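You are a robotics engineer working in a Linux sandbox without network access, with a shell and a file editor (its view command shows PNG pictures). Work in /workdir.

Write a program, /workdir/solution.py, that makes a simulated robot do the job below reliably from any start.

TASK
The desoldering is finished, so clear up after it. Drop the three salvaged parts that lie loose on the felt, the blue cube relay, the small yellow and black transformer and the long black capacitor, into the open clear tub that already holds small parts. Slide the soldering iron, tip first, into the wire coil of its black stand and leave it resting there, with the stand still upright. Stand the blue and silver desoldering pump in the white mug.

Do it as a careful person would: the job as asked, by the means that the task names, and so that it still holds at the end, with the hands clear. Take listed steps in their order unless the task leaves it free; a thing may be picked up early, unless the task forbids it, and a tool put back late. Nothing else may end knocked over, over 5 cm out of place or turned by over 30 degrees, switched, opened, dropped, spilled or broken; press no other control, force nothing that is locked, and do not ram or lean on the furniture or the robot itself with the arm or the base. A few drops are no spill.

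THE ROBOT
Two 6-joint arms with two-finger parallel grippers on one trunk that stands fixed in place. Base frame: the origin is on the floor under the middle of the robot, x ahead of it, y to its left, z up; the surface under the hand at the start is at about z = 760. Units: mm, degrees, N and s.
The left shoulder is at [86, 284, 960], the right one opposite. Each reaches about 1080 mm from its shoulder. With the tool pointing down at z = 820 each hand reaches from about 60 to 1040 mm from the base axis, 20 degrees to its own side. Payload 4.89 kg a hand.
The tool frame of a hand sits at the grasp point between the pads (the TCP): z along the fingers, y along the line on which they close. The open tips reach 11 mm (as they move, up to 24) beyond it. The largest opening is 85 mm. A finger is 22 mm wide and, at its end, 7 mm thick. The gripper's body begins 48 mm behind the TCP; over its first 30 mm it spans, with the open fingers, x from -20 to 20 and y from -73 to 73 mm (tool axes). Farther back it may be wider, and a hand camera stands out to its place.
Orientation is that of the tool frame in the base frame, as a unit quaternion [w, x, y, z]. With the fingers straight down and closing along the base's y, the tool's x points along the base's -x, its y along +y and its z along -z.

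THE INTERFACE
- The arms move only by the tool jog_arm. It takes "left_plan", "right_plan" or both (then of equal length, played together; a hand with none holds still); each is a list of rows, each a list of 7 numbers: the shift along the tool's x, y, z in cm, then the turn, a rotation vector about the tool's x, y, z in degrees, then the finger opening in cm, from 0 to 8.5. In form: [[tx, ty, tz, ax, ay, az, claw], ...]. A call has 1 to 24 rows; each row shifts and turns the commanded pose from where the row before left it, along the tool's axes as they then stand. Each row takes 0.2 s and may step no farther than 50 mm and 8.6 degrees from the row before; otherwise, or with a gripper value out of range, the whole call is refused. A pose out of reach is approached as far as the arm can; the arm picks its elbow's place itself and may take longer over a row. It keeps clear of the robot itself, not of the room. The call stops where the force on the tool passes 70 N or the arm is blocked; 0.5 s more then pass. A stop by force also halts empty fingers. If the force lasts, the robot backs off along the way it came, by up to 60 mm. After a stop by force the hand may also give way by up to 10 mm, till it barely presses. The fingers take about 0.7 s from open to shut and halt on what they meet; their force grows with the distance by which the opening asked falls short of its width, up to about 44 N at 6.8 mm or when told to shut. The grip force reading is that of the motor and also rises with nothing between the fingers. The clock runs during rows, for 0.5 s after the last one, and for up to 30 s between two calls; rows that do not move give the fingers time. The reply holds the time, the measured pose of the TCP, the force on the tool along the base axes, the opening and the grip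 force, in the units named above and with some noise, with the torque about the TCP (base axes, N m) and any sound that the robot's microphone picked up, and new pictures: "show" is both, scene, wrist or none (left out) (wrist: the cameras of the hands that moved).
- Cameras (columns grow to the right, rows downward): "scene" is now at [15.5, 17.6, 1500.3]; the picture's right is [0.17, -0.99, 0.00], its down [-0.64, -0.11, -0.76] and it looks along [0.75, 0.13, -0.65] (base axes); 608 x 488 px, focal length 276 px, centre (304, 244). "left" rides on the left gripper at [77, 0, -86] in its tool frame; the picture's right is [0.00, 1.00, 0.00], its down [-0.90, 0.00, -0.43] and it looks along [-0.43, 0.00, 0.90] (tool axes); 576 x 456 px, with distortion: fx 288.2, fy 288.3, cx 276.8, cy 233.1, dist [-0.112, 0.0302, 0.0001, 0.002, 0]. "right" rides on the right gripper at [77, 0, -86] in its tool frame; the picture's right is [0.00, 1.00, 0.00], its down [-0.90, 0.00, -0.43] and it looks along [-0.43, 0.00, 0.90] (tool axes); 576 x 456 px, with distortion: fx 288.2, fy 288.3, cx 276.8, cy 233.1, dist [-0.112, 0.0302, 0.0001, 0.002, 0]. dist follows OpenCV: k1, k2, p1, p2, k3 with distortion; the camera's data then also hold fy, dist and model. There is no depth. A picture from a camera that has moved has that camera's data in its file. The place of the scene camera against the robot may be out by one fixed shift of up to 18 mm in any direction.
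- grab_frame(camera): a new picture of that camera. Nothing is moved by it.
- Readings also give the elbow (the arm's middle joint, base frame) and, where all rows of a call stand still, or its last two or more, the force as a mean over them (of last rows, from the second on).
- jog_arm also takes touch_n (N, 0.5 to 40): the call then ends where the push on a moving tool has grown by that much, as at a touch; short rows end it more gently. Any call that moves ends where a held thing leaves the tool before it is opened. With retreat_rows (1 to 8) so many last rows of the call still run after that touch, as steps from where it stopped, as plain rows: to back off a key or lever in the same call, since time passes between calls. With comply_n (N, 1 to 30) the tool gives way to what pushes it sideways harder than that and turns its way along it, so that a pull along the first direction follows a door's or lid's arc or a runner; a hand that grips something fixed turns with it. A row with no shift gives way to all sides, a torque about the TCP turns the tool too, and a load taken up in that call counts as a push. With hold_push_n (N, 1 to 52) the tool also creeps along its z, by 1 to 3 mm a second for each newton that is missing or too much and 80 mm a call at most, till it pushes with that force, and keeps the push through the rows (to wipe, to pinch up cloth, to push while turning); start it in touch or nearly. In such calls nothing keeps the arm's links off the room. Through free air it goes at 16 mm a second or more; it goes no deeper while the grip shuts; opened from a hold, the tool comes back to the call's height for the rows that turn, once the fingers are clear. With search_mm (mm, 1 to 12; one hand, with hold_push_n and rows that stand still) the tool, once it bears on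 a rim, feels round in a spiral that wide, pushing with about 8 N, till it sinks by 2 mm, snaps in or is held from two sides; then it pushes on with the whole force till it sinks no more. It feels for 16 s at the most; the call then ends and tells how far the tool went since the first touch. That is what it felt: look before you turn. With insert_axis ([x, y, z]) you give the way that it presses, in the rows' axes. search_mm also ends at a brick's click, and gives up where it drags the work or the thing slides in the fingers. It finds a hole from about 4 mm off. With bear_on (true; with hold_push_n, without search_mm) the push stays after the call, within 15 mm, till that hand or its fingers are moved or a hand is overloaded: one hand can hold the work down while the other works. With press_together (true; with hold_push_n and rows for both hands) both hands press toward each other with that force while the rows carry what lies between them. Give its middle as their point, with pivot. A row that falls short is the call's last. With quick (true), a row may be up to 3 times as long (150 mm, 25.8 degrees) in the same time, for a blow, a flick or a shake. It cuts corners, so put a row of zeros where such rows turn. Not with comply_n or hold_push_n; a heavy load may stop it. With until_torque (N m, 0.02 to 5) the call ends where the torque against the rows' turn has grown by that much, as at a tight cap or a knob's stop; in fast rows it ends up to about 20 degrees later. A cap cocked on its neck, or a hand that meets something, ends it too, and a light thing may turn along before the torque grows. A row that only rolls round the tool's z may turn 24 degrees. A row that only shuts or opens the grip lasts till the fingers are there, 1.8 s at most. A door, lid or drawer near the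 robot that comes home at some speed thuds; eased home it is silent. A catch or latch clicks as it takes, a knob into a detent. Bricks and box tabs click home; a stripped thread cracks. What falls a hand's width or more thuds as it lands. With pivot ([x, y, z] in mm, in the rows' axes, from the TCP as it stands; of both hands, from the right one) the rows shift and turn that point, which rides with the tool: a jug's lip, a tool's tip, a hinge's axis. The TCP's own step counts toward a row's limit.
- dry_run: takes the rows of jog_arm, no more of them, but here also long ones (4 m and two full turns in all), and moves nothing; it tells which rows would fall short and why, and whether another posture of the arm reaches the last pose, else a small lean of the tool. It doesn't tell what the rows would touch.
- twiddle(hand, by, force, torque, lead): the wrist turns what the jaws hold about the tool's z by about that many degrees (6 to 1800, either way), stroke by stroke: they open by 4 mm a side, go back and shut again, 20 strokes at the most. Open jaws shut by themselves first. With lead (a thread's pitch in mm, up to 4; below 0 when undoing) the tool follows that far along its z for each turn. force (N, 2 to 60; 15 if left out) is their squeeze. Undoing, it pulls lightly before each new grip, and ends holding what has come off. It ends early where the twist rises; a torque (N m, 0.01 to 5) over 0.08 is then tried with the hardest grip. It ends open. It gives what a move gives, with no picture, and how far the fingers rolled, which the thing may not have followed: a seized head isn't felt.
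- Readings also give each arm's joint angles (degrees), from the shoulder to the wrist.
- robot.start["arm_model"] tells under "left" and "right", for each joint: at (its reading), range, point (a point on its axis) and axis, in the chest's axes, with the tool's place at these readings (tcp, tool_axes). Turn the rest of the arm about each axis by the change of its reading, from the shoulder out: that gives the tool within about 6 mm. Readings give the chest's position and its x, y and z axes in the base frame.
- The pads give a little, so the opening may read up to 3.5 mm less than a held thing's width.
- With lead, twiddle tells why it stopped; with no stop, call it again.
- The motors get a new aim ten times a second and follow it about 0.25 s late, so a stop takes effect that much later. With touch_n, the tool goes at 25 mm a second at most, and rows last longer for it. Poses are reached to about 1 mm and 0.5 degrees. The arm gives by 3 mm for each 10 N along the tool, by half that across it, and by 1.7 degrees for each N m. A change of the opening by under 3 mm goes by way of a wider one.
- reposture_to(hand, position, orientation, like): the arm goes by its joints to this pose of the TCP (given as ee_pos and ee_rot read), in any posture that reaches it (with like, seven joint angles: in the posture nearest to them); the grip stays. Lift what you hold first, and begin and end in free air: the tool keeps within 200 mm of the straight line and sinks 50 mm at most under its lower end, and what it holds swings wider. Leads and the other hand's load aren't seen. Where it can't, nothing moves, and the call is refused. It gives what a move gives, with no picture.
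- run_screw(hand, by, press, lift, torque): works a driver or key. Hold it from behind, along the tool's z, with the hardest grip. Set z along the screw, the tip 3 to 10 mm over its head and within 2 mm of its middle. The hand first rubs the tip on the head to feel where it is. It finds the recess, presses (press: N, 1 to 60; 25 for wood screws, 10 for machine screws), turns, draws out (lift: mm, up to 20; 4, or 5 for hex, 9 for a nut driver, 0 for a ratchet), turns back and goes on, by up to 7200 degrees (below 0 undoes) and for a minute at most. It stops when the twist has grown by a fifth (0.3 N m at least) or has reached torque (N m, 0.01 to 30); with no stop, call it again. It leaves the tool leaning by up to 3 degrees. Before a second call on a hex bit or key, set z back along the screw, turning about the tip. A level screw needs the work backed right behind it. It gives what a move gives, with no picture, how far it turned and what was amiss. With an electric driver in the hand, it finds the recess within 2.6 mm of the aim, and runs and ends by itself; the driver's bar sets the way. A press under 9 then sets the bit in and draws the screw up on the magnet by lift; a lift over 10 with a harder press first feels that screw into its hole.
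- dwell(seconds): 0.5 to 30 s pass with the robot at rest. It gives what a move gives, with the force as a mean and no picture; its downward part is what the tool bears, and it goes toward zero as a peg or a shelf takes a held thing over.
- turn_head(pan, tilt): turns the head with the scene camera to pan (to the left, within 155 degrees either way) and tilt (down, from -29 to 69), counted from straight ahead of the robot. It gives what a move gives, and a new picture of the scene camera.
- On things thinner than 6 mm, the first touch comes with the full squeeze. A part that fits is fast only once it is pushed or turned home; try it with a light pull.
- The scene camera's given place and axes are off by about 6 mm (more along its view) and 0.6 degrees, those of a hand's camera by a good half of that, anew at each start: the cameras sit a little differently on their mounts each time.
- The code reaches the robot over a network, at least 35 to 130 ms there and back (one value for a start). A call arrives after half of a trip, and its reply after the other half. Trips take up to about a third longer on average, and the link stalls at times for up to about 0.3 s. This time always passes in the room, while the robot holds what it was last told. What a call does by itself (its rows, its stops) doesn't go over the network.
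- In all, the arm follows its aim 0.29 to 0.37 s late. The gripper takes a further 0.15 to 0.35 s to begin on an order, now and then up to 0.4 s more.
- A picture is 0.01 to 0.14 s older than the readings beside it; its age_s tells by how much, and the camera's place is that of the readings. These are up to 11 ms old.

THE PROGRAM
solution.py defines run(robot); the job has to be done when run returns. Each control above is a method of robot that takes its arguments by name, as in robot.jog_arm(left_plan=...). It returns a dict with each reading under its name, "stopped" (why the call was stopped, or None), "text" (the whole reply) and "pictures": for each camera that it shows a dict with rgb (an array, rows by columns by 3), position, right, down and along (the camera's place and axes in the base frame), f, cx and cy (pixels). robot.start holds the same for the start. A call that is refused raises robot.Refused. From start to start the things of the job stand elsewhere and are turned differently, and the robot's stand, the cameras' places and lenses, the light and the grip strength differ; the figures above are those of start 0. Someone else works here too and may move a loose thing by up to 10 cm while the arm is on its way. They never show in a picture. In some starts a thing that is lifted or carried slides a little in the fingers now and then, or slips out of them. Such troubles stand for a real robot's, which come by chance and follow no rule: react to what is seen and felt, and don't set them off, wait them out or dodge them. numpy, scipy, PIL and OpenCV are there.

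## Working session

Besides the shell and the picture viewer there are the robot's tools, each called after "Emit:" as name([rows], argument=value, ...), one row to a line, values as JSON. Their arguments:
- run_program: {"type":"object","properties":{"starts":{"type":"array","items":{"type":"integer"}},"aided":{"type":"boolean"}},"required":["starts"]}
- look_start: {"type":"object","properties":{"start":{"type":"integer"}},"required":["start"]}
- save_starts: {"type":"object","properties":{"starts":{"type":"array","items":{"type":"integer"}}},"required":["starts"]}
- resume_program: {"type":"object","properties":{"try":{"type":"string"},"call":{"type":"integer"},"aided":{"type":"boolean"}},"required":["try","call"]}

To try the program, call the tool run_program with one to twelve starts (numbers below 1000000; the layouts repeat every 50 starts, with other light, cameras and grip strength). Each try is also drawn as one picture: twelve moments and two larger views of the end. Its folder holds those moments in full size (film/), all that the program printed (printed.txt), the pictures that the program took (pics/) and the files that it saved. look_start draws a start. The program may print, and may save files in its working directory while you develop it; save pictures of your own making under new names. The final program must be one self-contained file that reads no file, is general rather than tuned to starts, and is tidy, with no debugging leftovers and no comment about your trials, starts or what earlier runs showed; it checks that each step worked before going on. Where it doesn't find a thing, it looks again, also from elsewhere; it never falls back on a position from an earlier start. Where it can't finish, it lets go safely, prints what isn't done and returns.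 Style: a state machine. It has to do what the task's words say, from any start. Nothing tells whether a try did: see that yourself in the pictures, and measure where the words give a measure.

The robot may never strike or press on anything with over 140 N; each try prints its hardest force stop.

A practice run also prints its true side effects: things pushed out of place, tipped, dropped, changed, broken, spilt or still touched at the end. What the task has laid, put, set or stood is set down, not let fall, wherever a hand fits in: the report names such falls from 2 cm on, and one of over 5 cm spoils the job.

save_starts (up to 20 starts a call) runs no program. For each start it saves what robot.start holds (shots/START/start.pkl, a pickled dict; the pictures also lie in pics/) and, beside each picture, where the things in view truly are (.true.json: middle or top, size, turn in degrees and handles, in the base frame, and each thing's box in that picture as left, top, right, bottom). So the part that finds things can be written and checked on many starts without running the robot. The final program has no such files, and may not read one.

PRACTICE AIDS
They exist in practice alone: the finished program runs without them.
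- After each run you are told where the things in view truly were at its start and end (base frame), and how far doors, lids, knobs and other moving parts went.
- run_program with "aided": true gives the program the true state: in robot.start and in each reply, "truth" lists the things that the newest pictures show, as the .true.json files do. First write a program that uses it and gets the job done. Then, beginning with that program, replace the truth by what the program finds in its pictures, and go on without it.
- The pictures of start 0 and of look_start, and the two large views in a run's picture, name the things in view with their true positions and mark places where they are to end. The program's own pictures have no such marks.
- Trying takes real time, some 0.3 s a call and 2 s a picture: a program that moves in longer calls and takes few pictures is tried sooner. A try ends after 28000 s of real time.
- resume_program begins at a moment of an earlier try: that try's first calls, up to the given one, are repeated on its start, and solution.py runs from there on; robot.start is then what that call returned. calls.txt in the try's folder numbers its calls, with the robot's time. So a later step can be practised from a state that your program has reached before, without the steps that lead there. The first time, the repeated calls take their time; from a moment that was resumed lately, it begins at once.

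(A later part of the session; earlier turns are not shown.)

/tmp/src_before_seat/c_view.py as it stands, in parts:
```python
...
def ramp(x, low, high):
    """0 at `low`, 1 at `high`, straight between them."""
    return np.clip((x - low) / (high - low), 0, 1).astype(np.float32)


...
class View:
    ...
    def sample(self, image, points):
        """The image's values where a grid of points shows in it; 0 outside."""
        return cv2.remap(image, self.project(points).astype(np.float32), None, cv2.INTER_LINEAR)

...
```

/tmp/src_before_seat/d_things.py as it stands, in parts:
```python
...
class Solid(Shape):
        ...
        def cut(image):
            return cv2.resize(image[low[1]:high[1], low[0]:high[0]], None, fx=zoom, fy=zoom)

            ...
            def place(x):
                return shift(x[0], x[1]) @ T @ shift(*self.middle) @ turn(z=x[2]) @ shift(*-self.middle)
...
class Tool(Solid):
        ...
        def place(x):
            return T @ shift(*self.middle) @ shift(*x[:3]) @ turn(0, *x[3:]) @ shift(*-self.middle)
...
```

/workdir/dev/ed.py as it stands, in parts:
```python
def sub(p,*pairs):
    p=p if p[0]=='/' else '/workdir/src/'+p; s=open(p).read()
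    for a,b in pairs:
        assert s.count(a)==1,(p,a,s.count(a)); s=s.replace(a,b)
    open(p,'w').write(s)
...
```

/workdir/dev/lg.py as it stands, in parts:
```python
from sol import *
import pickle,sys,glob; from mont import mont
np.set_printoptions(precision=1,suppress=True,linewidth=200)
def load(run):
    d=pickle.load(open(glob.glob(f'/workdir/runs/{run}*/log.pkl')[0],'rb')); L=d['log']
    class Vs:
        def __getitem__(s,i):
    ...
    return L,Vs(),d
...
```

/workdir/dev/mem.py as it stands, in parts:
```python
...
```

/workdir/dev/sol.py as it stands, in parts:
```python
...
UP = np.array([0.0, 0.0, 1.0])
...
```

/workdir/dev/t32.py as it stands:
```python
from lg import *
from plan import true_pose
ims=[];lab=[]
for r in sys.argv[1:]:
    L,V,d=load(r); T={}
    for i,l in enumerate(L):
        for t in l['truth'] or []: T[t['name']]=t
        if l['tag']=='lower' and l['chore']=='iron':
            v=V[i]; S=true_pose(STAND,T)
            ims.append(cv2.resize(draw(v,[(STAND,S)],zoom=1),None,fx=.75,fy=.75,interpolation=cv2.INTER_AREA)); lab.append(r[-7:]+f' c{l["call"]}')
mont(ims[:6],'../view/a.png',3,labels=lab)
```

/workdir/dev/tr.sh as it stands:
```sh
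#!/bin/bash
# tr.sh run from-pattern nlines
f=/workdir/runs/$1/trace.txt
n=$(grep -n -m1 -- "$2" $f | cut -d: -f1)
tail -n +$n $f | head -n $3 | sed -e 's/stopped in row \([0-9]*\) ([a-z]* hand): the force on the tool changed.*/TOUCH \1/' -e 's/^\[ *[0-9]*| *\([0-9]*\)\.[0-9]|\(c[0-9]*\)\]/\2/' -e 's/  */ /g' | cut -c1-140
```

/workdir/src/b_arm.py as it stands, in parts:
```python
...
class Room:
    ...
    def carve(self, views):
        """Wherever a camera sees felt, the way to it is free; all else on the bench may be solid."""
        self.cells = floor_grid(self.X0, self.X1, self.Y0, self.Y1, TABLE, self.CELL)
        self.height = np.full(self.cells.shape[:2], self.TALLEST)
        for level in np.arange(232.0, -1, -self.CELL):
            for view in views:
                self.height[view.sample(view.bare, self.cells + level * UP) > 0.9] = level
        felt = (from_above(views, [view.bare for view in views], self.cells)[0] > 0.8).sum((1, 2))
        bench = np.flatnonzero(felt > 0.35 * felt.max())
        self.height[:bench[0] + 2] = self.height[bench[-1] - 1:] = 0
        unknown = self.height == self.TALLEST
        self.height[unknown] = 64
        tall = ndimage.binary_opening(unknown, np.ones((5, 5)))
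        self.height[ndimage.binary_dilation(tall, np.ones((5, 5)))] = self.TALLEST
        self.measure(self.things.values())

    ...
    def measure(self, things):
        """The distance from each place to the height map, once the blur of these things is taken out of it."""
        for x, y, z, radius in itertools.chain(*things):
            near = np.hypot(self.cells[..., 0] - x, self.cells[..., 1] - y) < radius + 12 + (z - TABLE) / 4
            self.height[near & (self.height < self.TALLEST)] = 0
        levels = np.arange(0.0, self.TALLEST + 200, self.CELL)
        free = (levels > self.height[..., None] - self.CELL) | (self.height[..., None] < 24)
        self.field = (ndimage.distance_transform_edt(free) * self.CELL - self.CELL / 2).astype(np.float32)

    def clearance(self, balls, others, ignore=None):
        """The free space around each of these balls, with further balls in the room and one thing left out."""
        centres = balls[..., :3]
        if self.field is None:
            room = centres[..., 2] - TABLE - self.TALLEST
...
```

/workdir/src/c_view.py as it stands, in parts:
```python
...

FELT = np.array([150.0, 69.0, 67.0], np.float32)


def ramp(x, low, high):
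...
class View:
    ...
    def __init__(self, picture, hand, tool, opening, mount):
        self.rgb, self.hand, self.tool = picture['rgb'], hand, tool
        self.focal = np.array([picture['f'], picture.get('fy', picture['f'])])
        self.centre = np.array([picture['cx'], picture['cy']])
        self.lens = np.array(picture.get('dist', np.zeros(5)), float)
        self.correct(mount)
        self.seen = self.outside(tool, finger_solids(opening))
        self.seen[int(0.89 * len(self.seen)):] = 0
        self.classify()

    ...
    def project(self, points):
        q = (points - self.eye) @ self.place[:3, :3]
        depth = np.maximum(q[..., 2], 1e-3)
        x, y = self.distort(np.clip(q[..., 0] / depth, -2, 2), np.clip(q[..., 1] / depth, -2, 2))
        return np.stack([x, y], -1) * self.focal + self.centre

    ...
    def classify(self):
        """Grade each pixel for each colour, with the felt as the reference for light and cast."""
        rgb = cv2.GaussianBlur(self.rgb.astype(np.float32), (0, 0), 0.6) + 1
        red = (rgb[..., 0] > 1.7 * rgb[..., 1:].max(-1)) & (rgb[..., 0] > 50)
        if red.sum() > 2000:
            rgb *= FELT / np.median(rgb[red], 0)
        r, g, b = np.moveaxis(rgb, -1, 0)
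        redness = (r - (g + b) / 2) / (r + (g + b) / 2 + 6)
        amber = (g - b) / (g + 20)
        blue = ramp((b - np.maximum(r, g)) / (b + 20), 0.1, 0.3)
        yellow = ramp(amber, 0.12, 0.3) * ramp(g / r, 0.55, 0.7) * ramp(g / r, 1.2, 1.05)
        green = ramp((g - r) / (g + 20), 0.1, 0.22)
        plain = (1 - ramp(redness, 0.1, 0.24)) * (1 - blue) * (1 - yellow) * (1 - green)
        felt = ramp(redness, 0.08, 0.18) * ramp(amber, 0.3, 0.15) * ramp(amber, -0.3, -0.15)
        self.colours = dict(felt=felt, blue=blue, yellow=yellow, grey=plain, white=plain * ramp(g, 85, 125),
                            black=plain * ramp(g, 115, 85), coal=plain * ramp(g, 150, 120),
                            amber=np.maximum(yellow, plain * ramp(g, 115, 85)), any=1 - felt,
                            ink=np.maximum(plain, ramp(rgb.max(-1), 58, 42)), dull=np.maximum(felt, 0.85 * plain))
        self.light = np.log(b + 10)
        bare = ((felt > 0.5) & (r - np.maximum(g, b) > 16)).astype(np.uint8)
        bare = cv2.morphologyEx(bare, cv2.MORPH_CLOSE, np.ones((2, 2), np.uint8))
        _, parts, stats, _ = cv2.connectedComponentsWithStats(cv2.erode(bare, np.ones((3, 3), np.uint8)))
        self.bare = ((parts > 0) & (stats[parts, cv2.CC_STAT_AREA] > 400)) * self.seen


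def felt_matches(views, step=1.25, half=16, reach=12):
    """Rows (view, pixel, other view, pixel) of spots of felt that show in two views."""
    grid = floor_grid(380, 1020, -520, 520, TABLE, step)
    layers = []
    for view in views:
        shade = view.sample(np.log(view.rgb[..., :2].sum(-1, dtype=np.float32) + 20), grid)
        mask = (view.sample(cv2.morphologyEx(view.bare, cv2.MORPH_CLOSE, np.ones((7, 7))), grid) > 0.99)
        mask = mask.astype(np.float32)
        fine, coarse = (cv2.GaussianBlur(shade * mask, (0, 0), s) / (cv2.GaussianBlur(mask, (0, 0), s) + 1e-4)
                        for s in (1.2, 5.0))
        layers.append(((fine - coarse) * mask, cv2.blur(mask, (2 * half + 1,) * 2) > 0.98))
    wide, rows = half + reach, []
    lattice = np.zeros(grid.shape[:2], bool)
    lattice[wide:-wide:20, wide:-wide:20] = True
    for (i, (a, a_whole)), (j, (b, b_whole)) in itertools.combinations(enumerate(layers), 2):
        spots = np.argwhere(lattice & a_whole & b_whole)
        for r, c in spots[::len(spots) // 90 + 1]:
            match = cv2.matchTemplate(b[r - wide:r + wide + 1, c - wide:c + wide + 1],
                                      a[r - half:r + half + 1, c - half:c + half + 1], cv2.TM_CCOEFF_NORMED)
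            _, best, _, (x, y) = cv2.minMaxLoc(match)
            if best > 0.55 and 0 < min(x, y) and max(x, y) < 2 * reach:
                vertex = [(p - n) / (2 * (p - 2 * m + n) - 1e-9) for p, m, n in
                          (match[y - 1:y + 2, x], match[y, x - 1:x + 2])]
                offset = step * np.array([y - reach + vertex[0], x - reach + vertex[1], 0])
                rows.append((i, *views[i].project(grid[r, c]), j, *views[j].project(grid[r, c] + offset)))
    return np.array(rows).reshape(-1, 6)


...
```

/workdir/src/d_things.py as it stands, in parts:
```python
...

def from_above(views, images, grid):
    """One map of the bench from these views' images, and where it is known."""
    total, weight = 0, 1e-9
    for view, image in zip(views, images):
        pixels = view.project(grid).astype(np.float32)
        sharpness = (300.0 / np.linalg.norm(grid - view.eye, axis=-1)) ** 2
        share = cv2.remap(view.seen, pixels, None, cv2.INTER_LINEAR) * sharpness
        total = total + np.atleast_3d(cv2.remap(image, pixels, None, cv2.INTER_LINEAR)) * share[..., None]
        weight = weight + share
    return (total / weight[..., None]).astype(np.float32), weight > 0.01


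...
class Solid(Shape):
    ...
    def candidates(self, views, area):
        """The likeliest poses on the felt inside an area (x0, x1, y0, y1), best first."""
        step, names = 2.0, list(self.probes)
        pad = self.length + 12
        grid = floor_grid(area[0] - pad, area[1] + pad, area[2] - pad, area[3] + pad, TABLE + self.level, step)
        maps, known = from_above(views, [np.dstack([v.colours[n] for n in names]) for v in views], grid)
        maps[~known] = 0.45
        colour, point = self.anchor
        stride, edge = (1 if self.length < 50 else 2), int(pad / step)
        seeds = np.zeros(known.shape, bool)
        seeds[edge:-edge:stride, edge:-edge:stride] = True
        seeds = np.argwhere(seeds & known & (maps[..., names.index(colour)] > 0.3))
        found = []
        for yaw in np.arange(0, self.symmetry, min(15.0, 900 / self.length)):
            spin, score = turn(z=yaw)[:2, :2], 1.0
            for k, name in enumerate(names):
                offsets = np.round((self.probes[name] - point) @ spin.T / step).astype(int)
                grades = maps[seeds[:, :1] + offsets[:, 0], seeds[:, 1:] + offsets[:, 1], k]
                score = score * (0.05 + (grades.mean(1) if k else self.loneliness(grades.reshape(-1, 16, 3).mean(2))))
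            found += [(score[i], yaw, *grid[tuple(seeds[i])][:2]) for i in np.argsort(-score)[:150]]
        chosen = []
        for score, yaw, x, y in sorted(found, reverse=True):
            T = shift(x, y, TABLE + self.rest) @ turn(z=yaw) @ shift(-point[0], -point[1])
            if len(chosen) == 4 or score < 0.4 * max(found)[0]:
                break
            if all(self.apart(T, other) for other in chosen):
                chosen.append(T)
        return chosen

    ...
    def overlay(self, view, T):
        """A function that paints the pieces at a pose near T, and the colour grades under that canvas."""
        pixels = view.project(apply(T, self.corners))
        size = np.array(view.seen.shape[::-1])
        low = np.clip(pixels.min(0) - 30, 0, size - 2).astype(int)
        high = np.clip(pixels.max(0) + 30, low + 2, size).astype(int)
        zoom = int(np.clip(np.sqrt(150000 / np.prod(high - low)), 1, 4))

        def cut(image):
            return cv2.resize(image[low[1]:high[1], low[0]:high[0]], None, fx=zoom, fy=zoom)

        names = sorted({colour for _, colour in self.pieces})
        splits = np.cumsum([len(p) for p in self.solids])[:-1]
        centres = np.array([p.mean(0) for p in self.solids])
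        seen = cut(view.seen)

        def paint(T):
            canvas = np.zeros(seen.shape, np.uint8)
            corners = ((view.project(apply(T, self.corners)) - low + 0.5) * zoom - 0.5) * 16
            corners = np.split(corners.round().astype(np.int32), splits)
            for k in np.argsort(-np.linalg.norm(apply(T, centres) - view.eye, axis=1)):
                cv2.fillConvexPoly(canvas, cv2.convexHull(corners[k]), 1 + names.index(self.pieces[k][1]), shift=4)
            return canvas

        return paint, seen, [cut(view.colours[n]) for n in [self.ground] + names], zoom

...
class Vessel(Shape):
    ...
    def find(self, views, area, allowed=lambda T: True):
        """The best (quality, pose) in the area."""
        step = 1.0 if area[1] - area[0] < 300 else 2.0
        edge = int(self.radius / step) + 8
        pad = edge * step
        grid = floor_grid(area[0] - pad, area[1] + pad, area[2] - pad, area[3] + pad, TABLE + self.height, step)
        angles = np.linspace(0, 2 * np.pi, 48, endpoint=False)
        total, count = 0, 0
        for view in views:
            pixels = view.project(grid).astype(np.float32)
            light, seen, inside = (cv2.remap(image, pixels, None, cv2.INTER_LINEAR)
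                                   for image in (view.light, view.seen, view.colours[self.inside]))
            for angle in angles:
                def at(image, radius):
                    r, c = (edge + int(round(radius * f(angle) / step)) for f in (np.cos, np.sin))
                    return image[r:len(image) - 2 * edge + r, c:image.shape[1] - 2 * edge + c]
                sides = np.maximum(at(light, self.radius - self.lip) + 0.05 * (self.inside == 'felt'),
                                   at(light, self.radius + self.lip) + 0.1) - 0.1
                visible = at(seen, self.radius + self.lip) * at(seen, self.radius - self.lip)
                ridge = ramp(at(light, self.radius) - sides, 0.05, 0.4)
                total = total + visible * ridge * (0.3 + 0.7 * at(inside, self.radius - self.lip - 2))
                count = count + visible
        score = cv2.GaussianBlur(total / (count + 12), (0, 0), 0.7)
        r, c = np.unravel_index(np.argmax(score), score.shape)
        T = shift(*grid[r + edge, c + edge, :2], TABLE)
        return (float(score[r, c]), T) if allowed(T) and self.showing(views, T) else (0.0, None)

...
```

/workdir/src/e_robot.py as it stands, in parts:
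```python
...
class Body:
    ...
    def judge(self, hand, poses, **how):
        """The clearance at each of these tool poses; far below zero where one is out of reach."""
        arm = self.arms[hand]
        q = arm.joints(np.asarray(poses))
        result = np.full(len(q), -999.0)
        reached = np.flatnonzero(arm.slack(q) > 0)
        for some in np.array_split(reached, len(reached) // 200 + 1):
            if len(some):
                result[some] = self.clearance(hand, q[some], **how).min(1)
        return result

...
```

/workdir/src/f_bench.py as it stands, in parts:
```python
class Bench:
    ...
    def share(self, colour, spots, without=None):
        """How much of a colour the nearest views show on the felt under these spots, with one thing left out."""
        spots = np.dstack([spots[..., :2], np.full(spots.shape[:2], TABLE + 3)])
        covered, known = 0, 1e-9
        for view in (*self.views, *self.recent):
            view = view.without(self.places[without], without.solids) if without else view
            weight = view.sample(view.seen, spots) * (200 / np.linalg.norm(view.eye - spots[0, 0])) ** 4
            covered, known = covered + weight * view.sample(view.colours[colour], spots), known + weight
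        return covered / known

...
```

```bash
cd /workdir/dev && python - <<'E'
from ed import *
sub('c_view.py',
("""        self.colours = dict(felt=felt, blue=blue, yellow=yellow, grey=plain, white=plain * ramp(g, 85, 125),
                            black=plain * ramp(g, 115, 85), coal=plain * ramp(g, 150, 120),
                            amber=np.maximum(yellow, plain * ramp(g, 115, 85)), any=1 - felt,
                            ink=np.maximum(plain, ramp(rgb.max(-1), 58, 42)), dull=np.maximum(felt, 0.85 * plain))
        self.light = np.log(b + 10)
""","""        black = plain * ramp(g, 115, 85)
"""),
("""        self.bare = ((parts > 0) & (stats[parts, cv2.CC_STAT_AREA] > 400)) * self.seen
""","""        grades = dict(felt=felt, blue=blue, yellow=yellow, grey=plain, white=plain * ramp(g, 85, 125), black=black,
                      coal=plain * ramp(g, 150, 120), amber=np.maximum(yellow, black), any=1 - felt,
                      ink=np.maximum(plain, ramp(rgb.max(-1), 58, 42)), dull=np.maximum(felt, 0.85 * plain),
                      light=np.log(b / 10 + 1) / LIGHT_RANGE,
                      bare=((parts > 0) & (stats[parts, cv2.CC_STAT_AREA] > 400)) * self.seen)
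        self.grades = {name: cv2.convertScaleAbs(grade, alpha=255) for name, grade in grades.items()}

    def grade(self, name):
        \"\"\"From 0 to 1 for each pixel: how much it has a colour, how light it is, or whether it is open felt.\"\"\"
        return self.grades[name] / np.float32(255)
"""),
("FELT = np.array([150.0, 69.0, 67.0], np.float32)\n","FELT = np.array([150.0, 69.0, 67.0], np.float32)\nLIGHT_RANGE = 3.6\n"),
("""        mask = (view.sample(cv2.morphologyEx(view.bare, cv2.MORPH_CLOSE, np.ones((7, 7))), grid) > 0.99)
        mask = mask.astype(np.float32)
""","""        felt = cv2.morphologyEx(view.grade('bare'), cv2.MORPH_CLOSE, np.ones((7, 7)))
        mask = (view.sample(felt, grid) > 0.99).astype(np.float32)
"""),
("""        q = (points - self.eye) @ self.place[:3, :3]
""","""        q = (points - self.eye.astype(np.float32)) @ self.place[:3, :3].astype(np.float32)
"""),
("        return np.stack([x, y], -1) * self.focal + self.centre","        return np.stack([x, y], -1) * self.focal + self.centre"),
("""        self.focal = np.array([picture['f'], picture.get('fy', picture['f'])])
        self.centre = np.array([picture['cx'], picture['cy']])
        self.lens = np.array(picture.get('dist', np.zeros(5)), float)
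""","""        self.focal = np.float32([picture['f'], picture.get('fy', picture['f'])])
        self.centre = np.float32([picture['cx'], picture['cy']])
        self.lens = np.float32(picture.get('dist', np.zeros(5)))
"""))
sub('b_arm.py',
("""        for level in np.arange(232.0, -1, -self.CELL):
            for view in views:
                self.height[view.sample(view.bare, self.cells + level * UP) > 0.9] = level
        felt = (from_above(views, [view.bare for view in views], self.cells)[0] > 0.8).sum((1, 2))
""","""        bare = [view.grade('bare') for view in views]
        for level in np.arange(232.0, -1, -self.CELL):
            for view, image in zip(views, bare):
                self.height[view.sample(image, self.cells + level * UP) > 0.9] = level
        felt = (from_above(views, ['bare'], self.cells)[0] > 0.8).sum((1, 2))
"""),
("""        levels = np.arange(0.0, self.TALLEST + 200, self.CELL)
        free = (levels > self.height[..., None] - self.CELL) | (self.height[..., None] < 24)
        self.field = (ndimage.distance_transform_edt(free) * self.CELL - self.CELL / 2).astype(np.float32)
""","""        levels = np.arange(0.0, self.TALLEST + 200, self.CELL)
        square = np.full((*self.height.shape, len(levels)), 1e6, np.float32)
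        for top in np.unique(self.height[self.height >= 24]):
            beside = np.float32(ndimage.distance_transform_edt(self.height < top) * self.CELL)
            above = np.float32(np.maximum(levels - top + self.CELL, 0))
            np.minimum(square, beside[..., None] ** 2 + above ** 2, out=square)
        self.field = np.sqrt(square) - self.CELL / 2
"""))
sub('d_things.py',
("""def from_above(views, images, grid):
    \"\"\"One map of the bench from these views' images, and where it is known.\"\"\"
    total, weight = 0, 1e-9
    for view, image in zip(views, images):
""","""def from_above(views, names, grid):
    \"\"\"One map of the bench for each of these grades, and where it is known.\"\"\"
    total, weight = 0, 1e-9
    for view in views:
        image = np.dstack([view.grade(name) for name in names])
"""),
("np.linalg.norm(grid - view.eye, axis=-1)","np.linalg.norm(grid - np.float32(view.eye), axis=-1)"),
("    return (total / weight[..., None]).astype(np.float32), weight > 0.01","    return total / weight[..., None], weight > 0.01"),
("from_above(views, [np.dstack([v.colours[n] for n in names]) for v in views], grid)","from_above(views, names, grid)"),
("cut(view.colours[n])","cut(view.grade(n))"),
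("""            light, seen, inside = (cv2.remap(image, pixels, None, cv2.INTER_LINEAR)
                                   for image in (view.light, view.seen, view.colours[self.inside]))
""","""            light, seen, inside = (cv2.remap(image, pixels, None, cv2.INTER_LINEAR) for image in
                                   (LIGHT_RANGE * view.grade('light'), view.seen, view.grade(self.inside)))
"""))
sub('f_bench.py',("view.colours[colour]","view.grade(colour)"))
sub('e_robot.py',("len(reached) // 200 + 1","len(reached) // 80 + 1"))
E
cd ..; python dev/build.py dev/trace.py; cd dev; python mem.py; python -c "
import numpy as np,glob,os
f=sorted(glob.glob('/tmp/field*.npy'),key=os.path.getmtime); a,b=np.load(f[0]),np.load(f[-1]); print(np.abs(a-b).max(),(np.abs(a-b)>1).mean())"; grep -ln "colours\|\.bare\|\.light" *.py
```

```text
import 108 MB peak; now 94 0.9 s
log 136 MB peak; now 113 0.9 s
12
views 192 MB peak; now 192 1.8 s
calib 237 MB peak; now 197 16.4 s
carve 237 MB peak; now 222 17.7 s
stand[688. -36.] 237 MB peak; now 232 21.2 s
tub[674. 312.] 237 MB peak; now 232 22.2 s
mug[810. 152.] 237 MB peak; now 232 23.3 s
iron[436. -34.] 253 MB peak; now 233 25.5 s
pump[425.  74.] 253 MB peak; now 242 26.9 s
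relay[702. 115.] 253 MB peak; now 242 27.5 s
transformer[570. 180.] 254 MB peak; now 234 29.1 s
capacitor[470. 169.] 256 MB peak; now 225 31.0 s
recent 256 MB peak; now 246 31.5 s
[700. 113. 788.]
grip 262 MB peak; now 262 35.5 s
[ 434. -180.  787.]
grip 280 MB peak; now 247 35.9 s
6.1035156e-05 0.0
sol.py
t11.py
t16.py
t7.py
```

```bash
cd /workdir/dev; ./tr.sh 045_start207 "CARRY iron" 26; python t32.py 045_start207 045_start209 045_start205
```

```text
c131 CARRY iron
c133 carry seat [821.1 -72.1 938.6] z [ 2.4 2. -9.5]
c133 ALIGN iron
c136 gaze left True [-124.6 132.4 184.5]
c138 measure_hold tip [ 99.4 0. 108.9] axis [-41.1] err [-0.8 0.2 -0.2 -1.1] tilt 55
c138 track stand 0.85 err [ 0.7 -1.3 0.5] tilt 0
c139 LOWER iron
c140 jog right [835.3 -79.2 958.6] F [ 0. 1.1 -0.9] w 18.5 
c142 measure_hold tip [ 99.4 0. 108.9] axis [-41.1] err [-1.3 0.4 0.7 -0.9] tilt 56
c142 track stand 0.87 err [-0.2 -0.8 -0.1] tilt 0
c144 jog right [828. -76.9 949.5] F [-0.3 0.3 -0.6] w 18.5 
c145 jog right [820.5 -73. 938.9] F [ 0. -0.7 -0.1] w 18.5 TOUCH 14
c145 touch at [67.6 -0.1 -0.3]
c145 WORK_IN iron
c181 work_in release 68 68 68 68 68 67 68 68 69 69 69 69 69 69 69 69 70 70 72 76 76 76 76 77 77 78 77 78 79 78 79 80 80 80 80 81 uv [2.7 6.5
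c181 RELEASE iron
c183 VERIFY iron
c190 soar [ 794. -66.2 1159.5] from [794.6 -66.5 991.9]
c190 track stand 0.81 err [ 0.5 -0.5 -0.6] tilt 0
c190 MOVED stand [-8.3 7.3] err [ 0.5 -0.5 -0.6] tilt 0
c190 fit_free iron 0.91 moved [1.4 0.2] elev 49 err [-0.3 0.6 -1.6 0.2] tilt 51
c190 resting True
c190 OVERLOOK pump
c190 best_grip right [657.8 68.6 788.5] yaw 179 pitch 18 roll 0
c192 gaze right True [ 27.5 -0.2 328.9]
c193 find mug 0.61 [829. 137. 0.] err [-1.2 -0. 0. ] tilt 0
```

View /workdir/view/a.png

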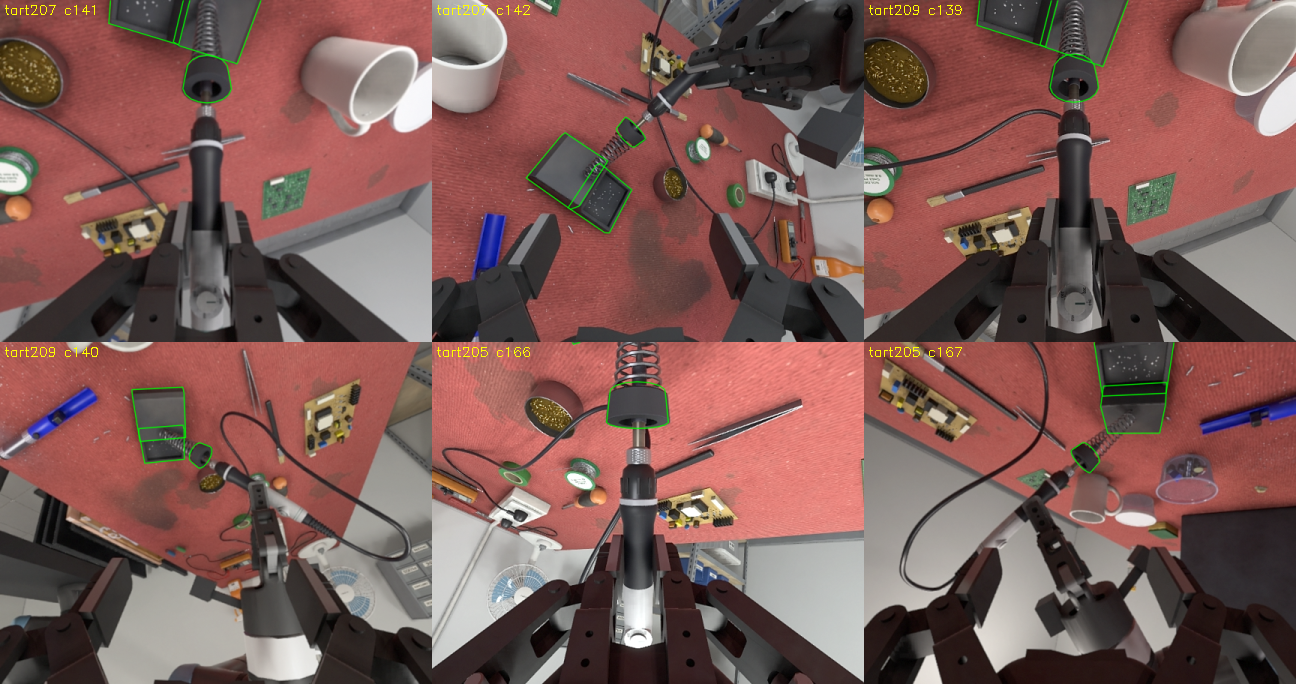

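```bash
cd /workdir/dev && ./tr.sh 045_start209 "CARRY pump" 48; ./tr.sh 045_start205 "GRASP iron" 24
```

```text
c177 CARRY pump
c180 carry seat [764.8 137.1 948.6] z [ 8.4 -2.3 -5. ]
c180 ALIGN pump
c180 gaze left False False
c182 gaze left True [135.7 172.3 242.8]
c184 measure_hold tip [145.8 0. 114.1] axis [-33.9] err [0.4 0. 1. 2.1] tilt 94
c184 find mug 0.50 [746. 142. 0.] err [-0.8 0. 0. ] tilt 0
c184 !! Trouble('the pump is not in line with the mug')
c184 RECOVER pump
c184 RELOCATE pump
c187 gaze left True [ 56. 97. 305.7]
c188 find mug 0.45 [746. 142. 0.] err [-0.8 0. 0. ] tilt 0
c188 CARRY pump
c194 carry seat [771.3 142. 951.4] z [ 7. 0. -7.2]
c194 ALIGN pump
c194 gaze left False False
c197 gaze left True [ 84.6 204.6 239.9]
c199 measure_hold tip [146.4 0. 113.5] axis [-33.9] err [ 0.3 0.8 1.4 -1.8] tilt 78
c199 find mug 0.57 [746. 143. 0.] err [-0.8 1. 0. ] tilt 0
c200 LOWER pump
c201 jog right [771.5 141.9 966.4] F [ 0.6 0.5 -0.9] w 21.7 
c202 jog right [773.5 143. 952. ] F [-0.4 -0.4 1.6] w 21.7 TOUCH 15
c202 RELEASE pump
c204 VERIFY pump
c206 find mug 0.60 [745. 142. 0.] err [-1.8 0. 0. ] tilt 0
c206 fit_free pump 0.87 moved [5.9 2.9] elev 55 err [-1. -0.2 0.8 -1.2] tilt 58
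c206 resting True
c206 INSPECT pump
c211 gaze right True [ -0.7 -49.2 396.9]
c212 track stand 0.86 err [ 0.3 0.1 -0.5] tilt 0
c212 fit_free iron 0.88 moved [2.2 0.6] elev 51 err [-0.3 0.4 -0.3 -0.5] tilt 52
c212 resting True
c213 gaze right True [-17.6 -23.4 327.7]
c214 find mug 0.65 [746. 142. 0.] err [-0.8 0. 0. ] tilt 0
c214 fit_free pump 0.95 moved [5.9 3.2] elev 61 err [ 2.2 -1.1 3.7 -0.9] tilt 58
c214 resting True
c214 FINISH pump
c215 END
c121 GRASP iron
c123 track iron 0.83 err [ 0.8 -0.5 0.3 -0. ] tilt 1
c124 jog right [ 550. -261.3 788.2] F [ 0.1 -0.4 0. ] w 36.5 
c125 track iron 0.66 err [-0.1 -0.4 0.3 -0. ] tilt 1
c127 set_claw right 0 -> 18.2
c128 jog right [ 551.8 -263.2 897.6] F [ 0.7 0. -0.3] w 0.0 stopped in row 8 (right hand): the held thing left the tool; the commanded pose 
c128 !! Trouble('the iron did not come up')
c128 RECOVER iron
c129 RELOCATE iron
c132 gaze right True [-29.7 16.3 331.3]
c133 find iron 0.84 [ 692.6 -242.6 174.9] err [ 0.6 0.1 0.3 -0.1] tilt 1
c133 OVERLOOK iron
c133 best_grip left [ 567.5 -231.4 788.6] yaw -5 pitch 18 roll 0
c137 gaze left True [ -0.5 29.6 336.5]
c138 find mug 0.00 None
c138 find mug 0.00 None
c138 track stand 0.81 err [ 2.2 2.7 -0.2] tilt 0
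c138 find tub 0.00 None
c138 find tub 0.04 [648. 46. 0.] err [-83. -70. 0.] tilt 0
c138 APPROACH iron
c138 best_grip left [ 567.5 -231.4 788.6] yaw -5 pitch 18 roll 0
c143 find mug 0.00 None
c143 find mug 0.00 None
c143 track stand 0.00
```

```bash
cd /workdir && cat dev/build.py; awk 'length>120{print FILENAME":"FNR": "length}' src/*.py; python -m pyflakes dev/sol.py 2>&1 | head; python - <<'E'
import re
s=open('/workdir/dev/sol.py').read()
s=s.split('# ---- dev tracing')[0]
for n in sorted(set(re.findall(r'def (\w+)',s)+re.findall(r'^([A-Z_]+) =',s,re.M))):
    if len(re.findall(r'\b'+n+r'\b',s))<2: print('unused',n)
print(len(s.split('\n')))
E
```

```text
import sys,glob
parts=sorted(glob.glob('/workdir/src/*.py'))
txt='\n'.join(open(p).read().rstrip('\n')+'\n' for p in parts if not (len(sys.argv)>2 and p.split('/')[-1][0] in sys.argv[2]))
txt=txt.replace('\n\n\n\n','\n\n\n')
open('/workdir/dev/sol.py','w').write(txt)
if len(sys.argv)>1 and sys.argv[1]!='-': txt+='\n\n'+open(sys.argv[1]).read()
open('/workdir/solution.py','w').write(txt)
src/h_job.py:40: 130
src/h_job.py:65: 127
src/h_job.py:88: 124
src/h_job.py:96: 123
src/h_job.py:127: 122
src/h_job.py:169: 121
python3.13: No module named pyflakes
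1684
```

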